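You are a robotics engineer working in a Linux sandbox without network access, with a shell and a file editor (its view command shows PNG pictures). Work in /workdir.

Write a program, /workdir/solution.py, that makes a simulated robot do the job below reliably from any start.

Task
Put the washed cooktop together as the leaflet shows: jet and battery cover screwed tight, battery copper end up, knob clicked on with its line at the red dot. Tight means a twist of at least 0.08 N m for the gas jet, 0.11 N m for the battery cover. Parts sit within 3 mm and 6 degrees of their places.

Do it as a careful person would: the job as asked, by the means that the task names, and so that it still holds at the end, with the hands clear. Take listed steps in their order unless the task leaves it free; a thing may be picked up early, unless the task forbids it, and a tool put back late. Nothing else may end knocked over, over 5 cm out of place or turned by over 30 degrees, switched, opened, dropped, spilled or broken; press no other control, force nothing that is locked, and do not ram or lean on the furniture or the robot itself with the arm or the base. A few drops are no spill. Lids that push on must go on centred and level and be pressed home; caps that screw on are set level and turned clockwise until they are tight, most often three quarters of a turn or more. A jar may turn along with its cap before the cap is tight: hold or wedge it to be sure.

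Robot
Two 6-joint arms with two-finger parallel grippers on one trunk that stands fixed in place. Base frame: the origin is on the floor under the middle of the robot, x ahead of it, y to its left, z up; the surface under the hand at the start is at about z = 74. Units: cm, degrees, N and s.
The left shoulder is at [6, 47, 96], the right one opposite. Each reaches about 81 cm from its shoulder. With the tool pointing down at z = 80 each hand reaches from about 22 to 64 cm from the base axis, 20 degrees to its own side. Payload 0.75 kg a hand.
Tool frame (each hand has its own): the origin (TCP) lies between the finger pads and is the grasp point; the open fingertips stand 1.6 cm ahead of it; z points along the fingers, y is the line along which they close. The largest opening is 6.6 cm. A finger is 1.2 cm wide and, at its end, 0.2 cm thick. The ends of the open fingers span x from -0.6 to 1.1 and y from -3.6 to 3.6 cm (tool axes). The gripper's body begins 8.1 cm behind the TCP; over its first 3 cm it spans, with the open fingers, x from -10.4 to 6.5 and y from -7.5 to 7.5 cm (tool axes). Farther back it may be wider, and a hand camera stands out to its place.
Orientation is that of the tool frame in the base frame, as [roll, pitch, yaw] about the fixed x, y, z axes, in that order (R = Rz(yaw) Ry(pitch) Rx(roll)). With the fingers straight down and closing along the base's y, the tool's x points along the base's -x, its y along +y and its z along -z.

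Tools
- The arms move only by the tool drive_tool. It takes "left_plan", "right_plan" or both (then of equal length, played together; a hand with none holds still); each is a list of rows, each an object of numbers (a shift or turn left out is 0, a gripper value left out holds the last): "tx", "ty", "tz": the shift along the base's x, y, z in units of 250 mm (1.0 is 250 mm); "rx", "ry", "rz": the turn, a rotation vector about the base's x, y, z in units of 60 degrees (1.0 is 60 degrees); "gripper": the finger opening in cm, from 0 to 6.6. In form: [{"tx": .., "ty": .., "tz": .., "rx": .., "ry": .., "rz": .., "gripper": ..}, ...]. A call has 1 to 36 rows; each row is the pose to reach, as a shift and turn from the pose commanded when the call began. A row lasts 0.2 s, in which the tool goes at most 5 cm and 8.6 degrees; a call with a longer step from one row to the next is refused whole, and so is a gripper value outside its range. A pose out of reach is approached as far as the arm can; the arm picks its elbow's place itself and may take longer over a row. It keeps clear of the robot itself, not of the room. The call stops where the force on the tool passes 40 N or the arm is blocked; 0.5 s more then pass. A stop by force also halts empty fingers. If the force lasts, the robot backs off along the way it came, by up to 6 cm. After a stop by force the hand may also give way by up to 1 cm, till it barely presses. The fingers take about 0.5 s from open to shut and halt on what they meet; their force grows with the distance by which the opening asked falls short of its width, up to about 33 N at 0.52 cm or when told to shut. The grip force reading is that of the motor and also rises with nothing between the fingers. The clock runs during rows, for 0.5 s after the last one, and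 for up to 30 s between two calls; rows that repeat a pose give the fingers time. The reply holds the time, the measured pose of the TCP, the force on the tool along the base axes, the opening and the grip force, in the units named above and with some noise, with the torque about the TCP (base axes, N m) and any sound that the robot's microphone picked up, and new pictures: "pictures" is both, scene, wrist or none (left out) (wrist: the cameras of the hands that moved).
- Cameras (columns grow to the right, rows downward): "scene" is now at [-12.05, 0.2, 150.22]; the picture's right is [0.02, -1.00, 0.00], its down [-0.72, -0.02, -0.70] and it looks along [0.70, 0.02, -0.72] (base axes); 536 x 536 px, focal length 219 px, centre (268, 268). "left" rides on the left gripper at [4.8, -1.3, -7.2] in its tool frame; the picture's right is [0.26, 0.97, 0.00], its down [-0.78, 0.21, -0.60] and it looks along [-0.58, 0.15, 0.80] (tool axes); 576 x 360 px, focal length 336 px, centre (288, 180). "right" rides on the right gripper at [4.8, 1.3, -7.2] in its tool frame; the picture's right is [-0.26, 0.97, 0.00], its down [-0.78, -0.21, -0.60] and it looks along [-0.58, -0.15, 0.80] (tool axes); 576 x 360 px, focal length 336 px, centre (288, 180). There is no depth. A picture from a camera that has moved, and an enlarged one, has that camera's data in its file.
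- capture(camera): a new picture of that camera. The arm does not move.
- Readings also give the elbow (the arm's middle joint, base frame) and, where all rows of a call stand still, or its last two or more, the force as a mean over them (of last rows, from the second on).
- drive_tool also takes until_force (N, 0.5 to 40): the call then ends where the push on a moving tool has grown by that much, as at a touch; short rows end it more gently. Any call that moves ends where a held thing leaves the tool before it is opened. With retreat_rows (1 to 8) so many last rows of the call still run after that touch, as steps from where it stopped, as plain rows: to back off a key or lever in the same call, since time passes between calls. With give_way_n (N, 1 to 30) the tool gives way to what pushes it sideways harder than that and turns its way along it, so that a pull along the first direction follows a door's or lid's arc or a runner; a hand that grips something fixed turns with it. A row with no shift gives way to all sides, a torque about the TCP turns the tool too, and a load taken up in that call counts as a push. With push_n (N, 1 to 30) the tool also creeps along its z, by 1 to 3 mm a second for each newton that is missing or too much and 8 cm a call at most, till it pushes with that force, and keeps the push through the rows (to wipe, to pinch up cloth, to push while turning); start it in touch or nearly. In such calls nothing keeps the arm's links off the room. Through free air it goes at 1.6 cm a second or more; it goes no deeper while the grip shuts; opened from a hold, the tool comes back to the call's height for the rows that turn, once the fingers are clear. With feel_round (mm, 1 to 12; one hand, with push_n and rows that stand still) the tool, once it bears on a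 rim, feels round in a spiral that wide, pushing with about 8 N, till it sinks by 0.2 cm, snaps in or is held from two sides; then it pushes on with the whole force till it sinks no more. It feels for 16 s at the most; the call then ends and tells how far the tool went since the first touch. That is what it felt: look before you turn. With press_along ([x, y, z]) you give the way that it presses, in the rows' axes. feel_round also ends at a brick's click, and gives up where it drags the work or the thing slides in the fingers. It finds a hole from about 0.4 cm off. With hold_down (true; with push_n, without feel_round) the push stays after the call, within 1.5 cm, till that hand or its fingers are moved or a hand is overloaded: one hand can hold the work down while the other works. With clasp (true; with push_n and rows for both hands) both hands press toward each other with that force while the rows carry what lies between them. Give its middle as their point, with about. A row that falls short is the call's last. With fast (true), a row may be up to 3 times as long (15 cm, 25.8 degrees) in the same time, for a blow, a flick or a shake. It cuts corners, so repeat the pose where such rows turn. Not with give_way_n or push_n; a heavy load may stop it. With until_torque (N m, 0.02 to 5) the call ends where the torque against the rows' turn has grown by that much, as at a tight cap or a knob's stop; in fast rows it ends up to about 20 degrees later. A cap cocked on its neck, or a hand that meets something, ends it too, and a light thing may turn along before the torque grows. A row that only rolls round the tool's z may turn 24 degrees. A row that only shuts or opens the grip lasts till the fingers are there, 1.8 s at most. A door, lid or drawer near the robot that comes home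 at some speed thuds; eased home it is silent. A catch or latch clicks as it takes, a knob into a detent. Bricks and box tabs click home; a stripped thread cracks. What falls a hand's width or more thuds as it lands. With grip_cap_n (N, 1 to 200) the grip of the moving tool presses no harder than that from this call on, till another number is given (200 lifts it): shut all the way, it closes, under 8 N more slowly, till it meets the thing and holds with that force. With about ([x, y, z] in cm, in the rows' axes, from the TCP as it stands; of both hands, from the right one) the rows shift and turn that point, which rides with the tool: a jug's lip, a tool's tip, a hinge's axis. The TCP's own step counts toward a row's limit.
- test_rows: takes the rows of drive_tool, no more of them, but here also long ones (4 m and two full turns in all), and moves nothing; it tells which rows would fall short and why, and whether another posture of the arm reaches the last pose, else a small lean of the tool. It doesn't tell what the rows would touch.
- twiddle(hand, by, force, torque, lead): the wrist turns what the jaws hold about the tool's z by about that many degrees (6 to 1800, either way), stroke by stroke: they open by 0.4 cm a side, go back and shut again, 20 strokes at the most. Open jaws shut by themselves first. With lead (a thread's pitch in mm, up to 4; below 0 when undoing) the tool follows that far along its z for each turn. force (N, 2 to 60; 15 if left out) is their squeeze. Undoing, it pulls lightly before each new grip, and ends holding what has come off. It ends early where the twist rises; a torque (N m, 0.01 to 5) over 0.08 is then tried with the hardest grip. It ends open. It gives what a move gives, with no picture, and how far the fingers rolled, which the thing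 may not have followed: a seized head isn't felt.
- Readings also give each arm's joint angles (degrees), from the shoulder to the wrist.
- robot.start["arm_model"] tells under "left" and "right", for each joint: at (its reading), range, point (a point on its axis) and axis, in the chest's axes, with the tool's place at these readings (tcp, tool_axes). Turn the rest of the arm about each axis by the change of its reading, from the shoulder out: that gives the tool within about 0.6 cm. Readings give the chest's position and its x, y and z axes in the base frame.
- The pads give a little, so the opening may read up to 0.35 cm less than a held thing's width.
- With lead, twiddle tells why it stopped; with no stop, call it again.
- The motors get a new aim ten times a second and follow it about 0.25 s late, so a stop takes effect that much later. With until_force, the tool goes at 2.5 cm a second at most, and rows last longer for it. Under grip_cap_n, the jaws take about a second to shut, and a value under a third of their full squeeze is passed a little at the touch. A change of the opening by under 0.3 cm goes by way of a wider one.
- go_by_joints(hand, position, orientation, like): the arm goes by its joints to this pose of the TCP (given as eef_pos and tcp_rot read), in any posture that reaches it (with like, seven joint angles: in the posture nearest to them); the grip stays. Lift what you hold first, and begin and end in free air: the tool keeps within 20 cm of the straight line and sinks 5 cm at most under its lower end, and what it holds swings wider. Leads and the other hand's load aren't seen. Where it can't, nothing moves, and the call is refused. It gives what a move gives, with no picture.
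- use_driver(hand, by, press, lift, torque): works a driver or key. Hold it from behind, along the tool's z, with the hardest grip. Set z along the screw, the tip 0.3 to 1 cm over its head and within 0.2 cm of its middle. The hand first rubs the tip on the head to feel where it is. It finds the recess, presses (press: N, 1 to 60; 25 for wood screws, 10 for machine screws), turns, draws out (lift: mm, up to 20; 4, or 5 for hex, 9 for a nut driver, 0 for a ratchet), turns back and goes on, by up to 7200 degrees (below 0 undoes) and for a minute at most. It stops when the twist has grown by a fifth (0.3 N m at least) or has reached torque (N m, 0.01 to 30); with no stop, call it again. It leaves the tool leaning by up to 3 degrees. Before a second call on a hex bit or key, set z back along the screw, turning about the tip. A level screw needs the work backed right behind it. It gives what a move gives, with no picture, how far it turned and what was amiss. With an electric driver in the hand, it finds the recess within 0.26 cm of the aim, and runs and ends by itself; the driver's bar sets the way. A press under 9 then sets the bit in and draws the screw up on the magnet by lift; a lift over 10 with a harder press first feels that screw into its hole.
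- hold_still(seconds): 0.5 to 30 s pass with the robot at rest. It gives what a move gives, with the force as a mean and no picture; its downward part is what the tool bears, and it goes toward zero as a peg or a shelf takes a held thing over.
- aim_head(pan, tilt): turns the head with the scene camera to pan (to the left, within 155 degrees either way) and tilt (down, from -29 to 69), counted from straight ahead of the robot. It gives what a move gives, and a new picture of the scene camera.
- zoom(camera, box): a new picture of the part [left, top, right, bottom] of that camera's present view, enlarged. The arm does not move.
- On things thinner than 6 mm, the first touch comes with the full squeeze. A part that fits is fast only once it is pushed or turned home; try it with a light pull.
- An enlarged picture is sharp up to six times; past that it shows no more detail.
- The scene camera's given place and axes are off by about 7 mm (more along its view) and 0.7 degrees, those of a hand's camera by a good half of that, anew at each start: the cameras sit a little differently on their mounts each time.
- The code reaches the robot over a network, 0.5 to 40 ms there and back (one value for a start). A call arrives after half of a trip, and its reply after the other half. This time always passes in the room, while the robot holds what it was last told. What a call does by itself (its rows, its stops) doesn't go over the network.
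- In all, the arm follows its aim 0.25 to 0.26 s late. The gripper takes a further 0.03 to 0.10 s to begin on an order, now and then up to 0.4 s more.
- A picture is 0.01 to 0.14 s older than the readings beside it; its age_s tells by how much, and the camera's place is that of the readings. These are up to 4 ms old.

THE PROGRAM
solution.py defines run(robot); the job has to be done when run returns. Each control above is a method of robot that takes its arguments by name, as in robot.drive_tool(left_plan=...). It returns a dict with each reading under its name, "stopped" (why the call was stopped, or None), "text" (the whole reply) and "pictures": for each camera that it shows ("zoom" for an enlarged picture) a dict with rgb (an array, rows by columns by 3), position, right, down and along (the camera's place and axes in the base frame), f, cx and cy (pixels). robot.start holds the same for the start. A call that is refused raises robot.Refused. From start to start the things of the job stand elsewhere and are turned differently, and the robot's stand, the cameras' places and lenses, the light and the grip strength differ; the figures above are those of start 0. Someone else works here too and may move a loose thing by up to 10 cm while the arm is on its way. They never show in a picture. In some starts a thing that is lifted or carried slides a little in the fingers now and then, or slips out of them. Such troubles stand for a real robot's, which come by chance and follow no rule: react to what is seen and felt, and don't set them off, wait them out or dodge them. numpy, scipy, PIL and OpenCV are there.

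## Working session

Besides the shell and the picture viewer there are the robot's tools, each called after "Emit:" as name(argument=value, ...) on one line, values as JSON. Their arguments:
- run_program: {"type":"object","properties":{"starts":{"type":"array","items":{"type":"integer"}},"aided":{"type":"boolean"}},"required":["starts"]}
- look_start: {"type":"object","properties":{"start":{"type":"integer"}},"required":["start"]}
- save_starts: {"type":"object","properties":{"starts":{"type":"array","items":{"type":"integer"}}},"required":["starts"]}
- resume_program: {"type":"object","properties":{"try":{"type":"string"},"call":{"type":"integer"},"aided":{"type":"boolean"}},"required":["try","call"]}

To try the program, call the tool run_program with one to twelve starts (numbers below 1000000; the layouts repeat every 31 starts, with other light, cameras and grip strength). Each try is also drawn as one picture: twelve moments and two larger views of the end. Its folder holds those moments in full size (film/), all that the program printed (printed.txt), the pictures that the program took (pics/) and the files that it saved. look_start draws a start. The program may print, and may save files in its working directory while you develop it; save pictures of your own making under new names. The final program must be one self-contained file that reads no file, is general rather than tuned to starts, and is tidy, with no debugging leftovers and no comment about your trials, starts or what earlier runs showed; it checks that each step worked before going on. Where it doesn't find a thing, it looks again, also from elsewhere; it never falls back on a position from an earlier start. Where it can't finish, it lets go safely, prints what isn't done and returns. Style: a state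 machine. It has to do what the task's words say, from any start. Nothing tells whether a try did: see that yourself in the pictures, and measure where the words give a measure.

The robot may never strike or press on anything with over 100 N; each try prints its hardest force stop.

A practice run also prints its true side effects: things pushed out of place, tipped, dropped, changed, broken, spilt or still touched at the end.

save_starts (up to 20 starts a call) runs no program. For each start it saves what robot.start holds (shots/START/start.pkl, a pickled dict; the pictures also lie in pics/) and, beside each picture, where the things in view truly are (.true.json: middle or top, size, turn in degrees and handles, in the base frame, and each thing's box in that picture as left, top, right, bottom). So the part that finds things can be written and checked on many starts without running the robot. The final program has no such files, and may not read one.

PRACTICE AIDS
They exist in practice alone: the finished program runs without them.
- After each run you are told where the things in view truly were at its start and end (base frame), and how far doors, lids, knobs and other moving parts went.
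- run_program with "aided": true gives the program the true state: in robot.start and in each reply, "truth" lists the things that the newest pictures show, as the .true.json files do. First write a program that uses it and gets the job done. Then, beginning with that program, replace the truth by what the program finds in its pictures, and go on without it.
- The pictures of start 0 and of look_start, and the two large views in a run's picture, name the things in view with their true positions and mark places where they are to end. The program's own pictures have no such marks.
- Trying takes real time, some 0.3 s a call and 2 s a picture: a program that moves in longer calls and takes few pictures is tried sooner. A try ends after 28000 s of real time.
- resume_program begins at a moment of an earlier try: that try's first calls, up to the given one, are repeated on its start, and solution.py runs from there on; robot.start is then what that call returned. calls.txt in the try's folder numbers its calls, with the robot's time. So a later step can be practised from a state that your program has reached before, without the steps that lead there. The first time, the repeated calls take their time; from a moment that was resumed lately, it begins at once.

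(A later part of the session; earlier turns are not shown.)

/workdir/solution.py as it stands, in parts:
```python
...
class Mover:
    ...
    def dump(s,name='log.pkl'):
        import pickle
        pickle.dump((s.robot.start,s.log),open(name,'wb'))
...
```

```bash
cd /workdir; mkdir -p src; cat > src/a_math.py <<'E'
"""Puts the single-burner cooktop together as its leaflet shows.

Lengths are in cm and angles in degrees. A pose is a 4x4 matrix in the base frame.
"""
from dataclasses import dataclass, field

import cv2
import numpy as np
from scipy.optimize import least_squares
from scipy.spatial.transform import Rotation

UP = np.array([0.0, 0.0, 1.0])


# ---------------------------------------------------------------- poses

def pose(rotation=None, at=(0, 0, 0)):
    T = np.eye(4)
    if rotation is not None:
        T[:3, :3] = rotation
    T[:3, 3] = at
    return T


def shift(x=0.0, y=0.0, z=0.0):
    return pose(at=(x, y, z))


def turn(axis, degrees):
    """A turn about the x, y or z axis (0, 1 or 2)."""
    i, j = (axis + 1) % 3, (axis + 2) % 3
    c, s = np.cos(np.radians(degrees)), np.sin(np.radians(degrees))
    T = np.eye(4)
    T[i, i], T[i, j], T[j, i], T[j, j] = c, -s, s, c
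    return T


def inverse(T):
    return pose(T[:3, :3].T, -T[:3, :3].T @ T[:3, 3])


def apply(T, points):
    return np.asarray(points, float) @ T[:3, :3].T + T[:3, 3]


def from_twist(x):
    """The pose for a shift and a rotation vector."""
    return pose(Rotation.from_rotvec(x[3:], degrees=True).as_matrix(), x[:3])


def to_twist(T):
    return np.r_[T[:3, 3], Rotation.from_matrix(T[:3, :3]).as_rotvec(degrees=True)]


def difference(a, b):
    """The shift and turn, along the base's axes, that lead from pose b to pose a."""
    return to_twist(pose(a[:3, :3] @ b[:3, :3].T, a[:3, 3] - b[:3, 3]))


def displaced(T, x):
    """T shifted and turned about its own origin, along the base's axes."""
    return pose(from_twist(x)[:3, :3] @ T[:3, :3], T[:3, 3] + x[:3])


def norm(v):
    return np.linalg.norm(v, axis=-1)


def unit(v):
    return v / np.maximum(norm(v), 1e-12)[..., None]


def wrapped(degrees):
    return (degrees + 180) % 360 - 180


def heading(v):
    return np.degrees(np.arctan2(v[1], v[0]))


def tilt(T):
    return np.degrees(np.arccos(np.clip(T[2, 2], -1, 1)))


def leaning(azimuth, lean):
    """The tool pointing down, its fingertips swung out by `lean` towards `azimuth`."""
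    return turn(2, azimuth) @ turn(1, 180 - lean)


E
cat > dev/e5.py <<'E'
class Chain:
    def __init__(s,model):
        p=np.array(model['point']); s.shoulder=p[1]+[0,0,96]
        s.upper,s.fore,s.hand=norm(p[3]-p[1]),norm(p[5]-p[3]),norm(np.array(model['tcp'])-p[5])
        s.crook=np.degrees(np.arctan2(6,30))
    def fk(s,q):
        T=pose(at=s.shoulder)@turn(2,q[0])@turn(1,q[1]+s.crook)@shift(z=s.upper)@turn(1,q[2]-90-s.crook)@shift(x=s.fore)
        return T@turn(0,q[3])@turn(1,q[4])@turn(0,q[5])@shift(x=s.hand)@turn(1,90)
    def ik(s,T):
        w=T[:3,3]-s.hand*T[:3,2]-s.shoulder; d=norm(w); a,b=s.upper,s.fore
        bend=np.degrees(np.arccos(np.clip((d*d-a*a-b*b)/(2*a*b),-1,1)))
        q1=np.degrees(np.arctan2(norm(w[:2]),w[2])-np.arctan2(b*np.sin(np.radians(bend)),a+b*np.cos(np.radians(bend))))-s.crook
        q0=heading(w); q2=bend+s.crook
        M=(turn(2,q0)@turn(1,q1+q2-90)).T@T@turn(1,-90)
        return np.r_[q0,q1,q2,np.degrees([np.arctan2(M[1,0],-M[2,0]),np.arccos(M[0,0]),np.arctan2(M[0,1],M[0,2])])]
def run(robot):
    np.set_printoptions(precision=2,suppress=True,linewidth=200)
    h='right'; ch=Chain(robot.start['arm_model'][h]); S={'r':robot.start,'lag':np.zeros(6)}; rng=np.random.default_rng(0)
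    def meas(): return pose(Rotation.from_euler('xyz',S['r'][h+'_tcp_rot'],degrees=True).as_matrix(),S['r'][h+'_eef_pos'])
    print(ch.ik(meas()),S['r'][h+'_joint angles'],difference(ch.fk(ch.ik(meas())),meas()))
    data=[]
    def send(xs,tag=''):
        T0=meas()
        S['r']=robot.drive_tool(right_plan=[dict(zip(('tx','ty','tz','rx','ry','rz'),map(float,np.r_[x[:3]/25,x[3:]/60]))) for x in xs])
        data.append((tag,T0,np.array(xs),meas(),S['r']['time'],S['r'][h+'_force'],S['r'][h+'_joint angles']))
    robot.drive_tool(left_plan=[{'ty':.1*i} for i in range(1,8)])
    def big(T):
        q0=ch.ik(meas());q1=ch.ik(T); n=int(np.abs(q1-q0).max()/2.5)+2; T0=meas()
        send([difference(ch.fk(q0+(q1-q0)*i/n),T0) for i in range(1,n+1)],'big'); S['lag']=np.sign(q1-q0)*D*np.minimum(1,np.abs(q1-q0)/D/2)
    D=np.array([.05,.9,.3,.2,.2,.2])
    def step(T,mode):
        M=meas(); e=difference(T,M)
        if norm(e[3:])<0.8: e[3:]=0
        if mode==0: send([e*0.8],'m0')
        elif mode==1: send([e*np.array([.5,.5,.8,.5,.5,.5])]*3,'m1')
        else:
            q=ch.ik(M); dq=ch.ik(displaced(M,e*np.array([.7,.7,.9,.7,.7,.7])))-q
            want=np.where(np.abs(dq)>0.06,np.sign(dq)*D*0.8,S['lag']); extra=want-S['lag']; extra=np.where(extra*dq>0,extra,0)
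            if mode==3: extra*=[0,1,0,0,0,0]
            send([difference(ch.fk(q+dq+extra),M)]*2,'m%d'%mode)
            S['lag']=np.clip(S['lag']+dq+extra-(ch.ik(meas())-q),-D,D)
    for trial in range(4):
        T=shift(*[(55,-1.5,90),(45,-30,88),(41,-8,90),(60,-2,92)][trial])@leaning(*[(43,35),(60,30),(0,0),(0,55)][trial])
        for mode in range(4):
            big(shift(rng.uniform(-3,0),rng.uniform(-3,0),4)@T); big(shift(z=1)@T); E=[]
            for i in range(8): step(T,mode); E.append(difference(meas(),T))
            for i in range(1,7):
                G=shift(z=-.25*i)@T; step(G,mode); E.append(difference(meas(),G))
            E=np.array(E); print(trial,mode,'lat',(10*norm(E[:,:2])).round(1),'z',(10*E[:,2]).round(0),'rot',norm(E[:,3:]).max().round(1))
    import pickle; pickle.dump(data,open('data.pkl','wb'))
E
cat src/a_math.py dev/e5.py > solution.py
```

```text
(no output)
```

Emit:
run_program(starts=[16], aided=true)

```text
start 16: the program crashed; ended at 138 s after 130 calls; force stops 0; side effects: none; picture: runs/010_start16/film.png
truly, at the start (base frame, cm): single-burner cooktop middle [52.1, -1.5, 78.3], turned -90.0 degrees; drip guard middle [48.8, 35.1, 75.2], turned 90.0 degrees; burner cup middle [44.6, 22.4, 76.3], turned 5.0 degrees; flame ring middle [61.8, 23.8, 75.1], turned -72.0 degrees; burner crown middle [50.1, 48.4, 75.5], turned 7.0 degrees; burner cap middle [63.3, -25.8, 75.3], turned 88.0 degrees; pan support finger middle [39.1, -25.1, 78.6], turned -90.0 degrees; pan support finger middle [45.1, -25.1, 78.6], turned -90.0 degrees; pan support finger middle [51.1, -25.1, 78.6], turned -90.0 degrees; pan support finger middle [39.1, -38.1, 78.6], turned -90.0 degrees; pan support finger middle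 [45.1, -38.1, 78.6], turned -90.0 degrees; igniter battery middle [48.9, -41.7, 76.9], turned 85.0 degrees; battery cover middle [35.2, 47.1, 75.3], turned 86.0 degrees; gas knob middle [56.4, -31.5, 75.8], turned -29.0 degrees; cream parts tray middle [49.6, -32.0, 75.7], turned -90.0 degrees; cream parts tray middle [49.6, 29.0, 74.8], turned -90.0 degrees
truly, at the end (base frame, cm): single-burner cooktop middle [52.1, -1.5, 78.3], turned -90.0 degrees; drip guard middle [48.8, 35.1, 75.2], turned 90.0 degrees; burner cup middle [44.6, 22.4, 76.3], turned 5.0 degrees; flame ring middle [61.8, 23.8, 75.1], turned -72.0 degrees; burner crown middle [50.1, 48.4, 75.5], turned 7.0 degrees; burner cap middle [63.3, -25.8, 75.3], turned 88.0 degrees; pan support finger middle [39.1, -25.1, 78.6], turned -90.0 degrees; pan support finger middle [45.1, -25.1, 78.6], turned -90.0 degrees; pan support finger middle [51.1, -25.1, 78.6], turned -90.0 degrees; pan support finger middle [39.1, -38.1, 78.6], turned -90.0 degrees; pan support finger middle [45.1, -38.1, 78.6], turned -90.0 degrees; battery cover middle [35.2, 47.1, 75.3], turned 86.0 degrees; gas knob middle [56.4, -31.5, 75.8], turned -29.0 degrees; cream parts tray middle [49.6, -32.0, 75.7], turned -90.0 degrees; cream parts tray middle [49.6, 29.0, 74.8], turned -90.0 degrees
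[39.13  0.76 88.92  0.13 91.12 39.03] [39.1, 0.8, 0.0, 88.9, 0.2, 91.1, 38.9] [ 0.  0. -0. -0.  0.  0.]
0 0 lat [2.2 1.4 0.5 1.6 0.5 1.5 1.  0.5 0.3 0.4 0.1 0.7 0.3 0.4] z [ 5. -3. -5. -5.  0.  4.  2. -0. -1.  1.  3.  5.  2.  2.] rot 0.7
0 1 lat [1.5 0.4 0.5 0.4 0.4 0.7 1.6 1.6 0.6 1.7 1.7 1.4 1.3 0.7] z [10. -1. -1. -1. -1. -1. -2. -1.  5.  5.  3. -3. -1.  1.] rot 1.2
0 2 lat [1.1 0.6 0.8 0.8 0.7 0.6 1.3 1.2 1.3 0.4 0.8 0.3 0.3 0.9] z [ 7.  2.  1. -2. -1. -1. -1. -1.  1.  0. -0.  1. -1. -1.] rot 1.3
0 3 lat [1.2 1.2 1.4 0.6 0.7 1.3 1.2 0.3 0.5 0.5 0.6 0.6 0.6 0.7] z [ 7. -0. -1. -2.  0.  1.  0. -1.  0.  0.  1.  0.  1. -0.] rot 0.8
1 0 lat [0.3 0.5 0.5 0.5 0.8 1.3 0.9 1.4 1.2 2.  1.4 0.9 0.6 1. ] z [ 5.  0. -1. -2. -2. -2. -2. -1.  3.  6.  3.  1.  1.  0.] rot 0.6
1 1 lat [3.7 1.9 0.7 0.4 0.3 0.2 0.4 0.6 0.7 0.6 0.8 1.2 1.1 0.8] z [ 7.  2. -0. -0. -1. -1. -2. -2.  1.  3.  3.  1.  1.  1.] rot 1.1
1 2 lat [1.5 0.3 0.3 0.5 1.3 1.9 2.4 0.8 1.3 0.8 1.3 0.9 0.4 0.9] z [ 3.  0.  0.  0. -1. -1. -2.  1.  2.  1.  0.  0.  0. -0.] rot 1.1
1 3 lat [3.5 2.2 1.4 0.6 0.7 1.5 2.1 0.8 1.  0.6 0.8 2.5 1.7 0.6] z [ 4.  1.  2.  1. -1. -2. -2. -0.  1.  0.  1.  2.  1.  0.] rot 1.1
Traceback (most recent call last):
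  File "solution.py", line 134, in run
    big(shift(rng.uniform(-3,0),rng.uniform(-3,0),4)@T); big(shift(z=1)@T); E=[]
    ~~~^^^^^^^^^^^^^^^^^^^^^^^^^^^^^^^^^^^^^^^^^^^^^^^^
  File "solution.py", line 118, in big
    send([difference(ch.fk(q0+(q1-q0)*i/n),T0) for i in range(1,n+1)],'big'); S['lag']=np.sign(q1-q0)*D*np.minimum(1,np.abs(q1-q0)/D/2)
    ~~~~^^^^^^^^^^^^^^^^^^^^^^^^^^^^^^^^^^^^^^^^^^^^^^^^^^^^^^^^^^^^^^^^^^^^
  File "solution.py", line 113, in send
    S['r']=robot.drive_tool(right_plan=[dict(zip(('tx','ty','tz','rx','ry','rz'),map(float,np.r_[x[:3]/25,x[3:]/60]))) for x in xs])
           ~~~~~~~~~~~~~~~~^^^^^^^^^^^^^^^^^^^^^^^^^^^^^^^^^^^^^^^^^^^^^^^^^^^^^^^^^^^^^^^^^^^^^^^^^^^^^^^^^^^^^^^^^^^^^^^^^^^^^^^^^
Refused: the rows must be a list of 1 to 36 entries
```

```bash
cd /workdir && ls -la . src dev && cat src/a_math.py && cat dev/e5.py
```

```text
.:
total 48
drwxr-xr-x  8 agent agent 4096 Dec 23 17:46 .
drwxr-xr-x 22 root  root  4096 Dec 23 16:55 ..
drwxr-xr-x  2 agent agent 4096 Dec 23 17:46 dev
drwxr-xr-x  2 agent agent 4096 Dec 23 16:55 pics
drwxr-xr-x 11 agent agent 4096 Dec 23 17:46 runs
drwxr-xr-x 36 agent agent 4096 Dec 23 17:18 shots
-rw-r--r--  1 agent agent 5448 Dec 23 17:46 solution.py
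drwxr-xr-x  2 agent agent 4096 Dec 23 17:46 src
drwxr-xr-x  3 agent agent 4096 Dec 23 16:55 start0
-rw-r--r--  1 agent agent  491 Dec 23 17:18 tab.py

dev:
total 110480
drwxr-xr-x 2 agent agent     4096 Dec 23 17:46 .
drwxr-xr-x 8 agent agent     4096 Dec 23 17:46 ..
-rw-r--r-- 1 agent agent 28636690 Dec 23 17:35 closeups.pkl
-rw-r--r-- 1 agent agent 69459840 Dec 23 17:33 cookviews.pkl
-rw-r--r-- 1 agent agent      935 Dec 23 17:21 e1.py
-rw-r--r-- 1 agent agent     2055 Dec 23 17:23 e2.py
-rw-r--r-- 1 agent agent     1035 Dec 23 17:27 e3.py
-rw-r--r-- 1 agent agent     2388 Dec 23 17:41 e4.py
-rw-r--r-- 1 agent agent     3288 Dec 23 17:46 e5.py
-rw-r--r-- 1 agent agent 14939995 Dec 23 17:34 fsets.pkl
-rw-r--r-- 1 agent agent     1151 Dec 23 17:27 g1.py
-rw-r--r-- 1 agent agent     1882 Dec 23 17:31 g2.py
-rw-r--r-- 1 agent agent     1275 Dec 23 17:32 g3.py
-rw-r--r-- 1 agent agent     2554 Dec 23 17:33 g4.py
-rw-r--r-- 1 agent agent      514 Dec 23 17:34 g5.py
-rw-r--r-- 1 agent agent     2677 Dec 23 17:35 g6.py
-rw-r--r-- 1 agent agent     1984 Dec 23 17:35 g7.py
-rw-r--r-- 1 agent agent      620 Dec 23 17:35 g8.py
-rw-r--r-- 1 agent agent     3184 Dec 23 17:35 g9.py
-rw-r--r-- 1 agent agent     2553 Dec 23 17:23 kin.py
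-rw-r--r-- 1 agent agent      583 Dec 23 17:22 mont.py
-rw-r--r-- 1 agent agent      897 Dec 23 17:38 s1.py
-rw-r--r-- 1 agent agent     8577 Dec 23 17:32 vis0.py

src:
total 12
drwxr-xr-x 2 agent agent 4096 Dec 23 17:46 .
drwxr-xr-x 8 agent agent 4096 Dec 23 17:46 ..
-rw-r--r-- 1 agent agent 2160 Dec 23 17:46 a_math.py
"""Puts the single-burner cooktop together as its leaflet shows.

Lengths are in cm and angles in degrees. A pose is a 4x4 matrix in the base frame.
"""
from dataclasses import dataclass, field

import cv2
import numpy as np
from scipy.optimize import least_squares
from scipy.spatial.transform import Rotation

UP = np.array([0.0, 0.0, 1.0])


# ---------------------------------------------------------------- poses

def pose(rotation=None, at=(0, 0, 0)):
    T = np.eye(4)
    if rotation is not None:
        T[:3, :3] = rotation
    T[:3, 3] = at
    return T


def shift(x=0.0, y=0.0, z=0.0):
    return pose(at=(x, y, z))


def turn(axis, degrees):
    """A turn about the x, y or z axis (0, 1 or 2)."""
    i, j = (axis + 1) % 3, (axis + 2) % 3
    c, s = np.cos(np.radians(degrees)), np.sin(np.radians(degrees))
    T = np.eye(4)
    T[i, i], T[i, j], T[j, i], T[j, j] = c, -s, s, c
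    return T


def inverse(T):
    return pose(T[:3, :3].T, -T[:3, :3].T @ T[:3, 3])


def apply(T, points):
    return np.asarray(points, float) @ T[:3, :3].T + T[:3, 3]


def from_twist(x):
    """The pose for a shift and a rotation vector."""
    return pose(Rotation.from_rotvec(x[3:], degrees=True).as_matrix(), x[:3])


def to_twist(T):
    return np.r_[T[:3, 3], Rotation.from_matrix(T[:3, :3]).as_rotvec(degrees=True)]


def difference(a, b):
    """The shift and turn, along the base's axes, that lead from pose b to pose a."""
    return to_twist(pose(a[:3, :3] @ b[:3, :3].T, a[:3, 3] - b[:3, 3]))


def displaced(T, x):
    """T shifted and turned about its own origin, along the base's axes."""
    return pose(from_twist(x)[:3, :3] @ T[:3, :3], T[:3, 3] + x[:3])


def norm(v):
    return np.linalg.norm(v, axis=-1)


def unit(v):
    return v / np.maximum(norm(v), 1e-12)[..., None]


def wrapped(degrees):
    return (degrees + 180) % 360 - 180


def heading(v):
    return np.degrees(np.arctan2(v[1], v[0]))


def tilt(T):
    return np.degrees(np.arccos(np.clip(T[2, 2], -1, 1)))


def leaning(azimuth, lean):
    """The tool pointing down, its fingertips swung out by `lean` towards `azimuth`."""
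    return turn(2, azimuth) @ turn(1, 180 - lean)


class Chain:
    def __init__(s,model):
        p=np.array(model['point']); s.shoulder=p[1]+[0,0,96]
        s.upper,s.fore,s.hand=norm(p[3]-p[1]),norm(p[5]-p[3]),norm(np.array(model['tcp'])-p[5])
        s.crook=np.degrees(np.arctan2(6,30))
    def fk(s,q):
        T=pose(at=s.shoulder)@turn(2,q[0])@turn(1,q[1]+s.crook)@shift(z=s.upper)@turn(1,q[2]-90-s.crook)@shift(x=s.fore)
        return T@turn(0,q[3])@turn(1,q[4])@turn(0,q[5])@shift(x=s.hand)@turn(1,90)
    def ik(s,T):
        w=T[:3,3]-s.hand*T[:3,2]-s.shoulder; d=norm(w); a,b=s.upper,s.fore
        bend=np.degrees(np.arccos(np.clip((d*d-a*a-b*b)/(2*a*b),-1,1)))
        q1=np.degrees(np.arctan2(norm(w[:2]),w[2])-np.arctan2(b*np.sin(np.radians(bend)),a+b*np.cos(np.radians(bend))))-s.crook
        q0=heading(w); q2=bend+s.crook
        M=(turn(2,q0)@turn(1,q1+q2-90)).T@T@turn(1,-90)
        return np.r_[q0,q1,q2,np.degrees([np.arctan2(M[1,0],-M[2,0]),np.arccos(M[0,0]),np.arctan2(M[0,1],M[0,2])])]
def run(robot):
    np.set_printoptions(precision=2,suppress=True,linewidth=200)
    h='right'; ch=Chain(robot.start['arm_model'][h]); S={'r':robot.start,'lag':np.zeros(6)}; rng=np.random.default_rng(0)
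    def meas(): return pose(Rotation.from_euler('xyz',S['r'][h+'_tcp_rot'],degrees=True).as_matrix(),S['r'][h+'_eef_pos'])
    print(ch.ik(meas()),S['r'][h+'_joint angles'],difference(ch.fk(ch.ik(meas())),meas()))
    data=[]
    def send(xs,tag=''):
        T0=meas()
        S['r']=robot.drive_tool(right_plan=[dict(zip(('tx','ty','tz','rx','ry','rz'),map(float,np.r_[x[:3]/25,x[3:]/60]))) for x in xs])
        data.append((tag,T0,np.array(xs),meas(),S['r']['time'],S['r'][h+'_force'],S['r'][h+'_joint angles']))
    robot.drive_tool(left_plan=[{'ty':.1*i} for i in range(1,8)])
    def big(T):
        q0=ch.ik(meas());q1=ch.ik(T); n=int(np.abs(q1-q0).max()/2.5)+2; T0=meas()
        send([difference(ch.fk(q0+(q1-q0)*i/n),T0) for i in range(1,n+1)],'big'); S['lag']=np.sign(q1-q0)*D*np.minimum(1,np.abs(q1-q0)/D/2)
    D=np.array([.05,.9,.3,.2,.2,.2])
    def step(T,mode):
        M=meas(); e=difference(T,M)
        if norm(e[3:])<0.8: e[3:]=0
        if mode==0: send([e*0.8],'m0')
        elif mode==1: send([e*np.array([.5,.5,.8,.5,.5,.5])]*3,'m1')
        else:
            q=ch.ik(M); dq=ch.ik(displaced(M,e*np.array([.7,.7,.9,.7,.7,.7])))-q
            want=np.where(np.abs(dq)>0.06,np.sign(dq)*D*0.8,S['lag']); extra=want-S['lag']; extra=np.where(extra*dq>0,extra,0)
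            if mode==3: extra*=[0,1,0,0,0,0]
            send([difference(ch.fk(q+dq+extra),M)]*2,'m%d'%mode)
            S['lag']=np.clip(S['lag']+dq+extra-(ch.ik(meas())-q),-D,D)
    for trial in range(4):
        T=shift(*[(55,-1.5,90),(45,-30,88),(41,-8,90),(60,-2,92)][trial])@leaning(*[(43,35),(60,30),(0,0),(0,55)][trial])
        for mode in range(4):
            big(shift(rng.uniform(-3,0),rng.uniform(-3,0),4)@T); big(shift(z=1)@T); E=[]
            for i in range(8): step(T,mode); E.append(difference(meas(),T))
            for i in range(1,7):
                G=shift(z=-.25*i)@T; step(G,mode); E.append(difference(meas(),G))
            E=np.array(E); print(trial,mode,'lat',(10*norm(E[:,:2])).round(1),'z',(10*E[:,2]).round(0),'rot',norm(E[:,3:]).max().round(1))
    import pickle; pickle.dump(data,open('data.pkl','wb'))
```

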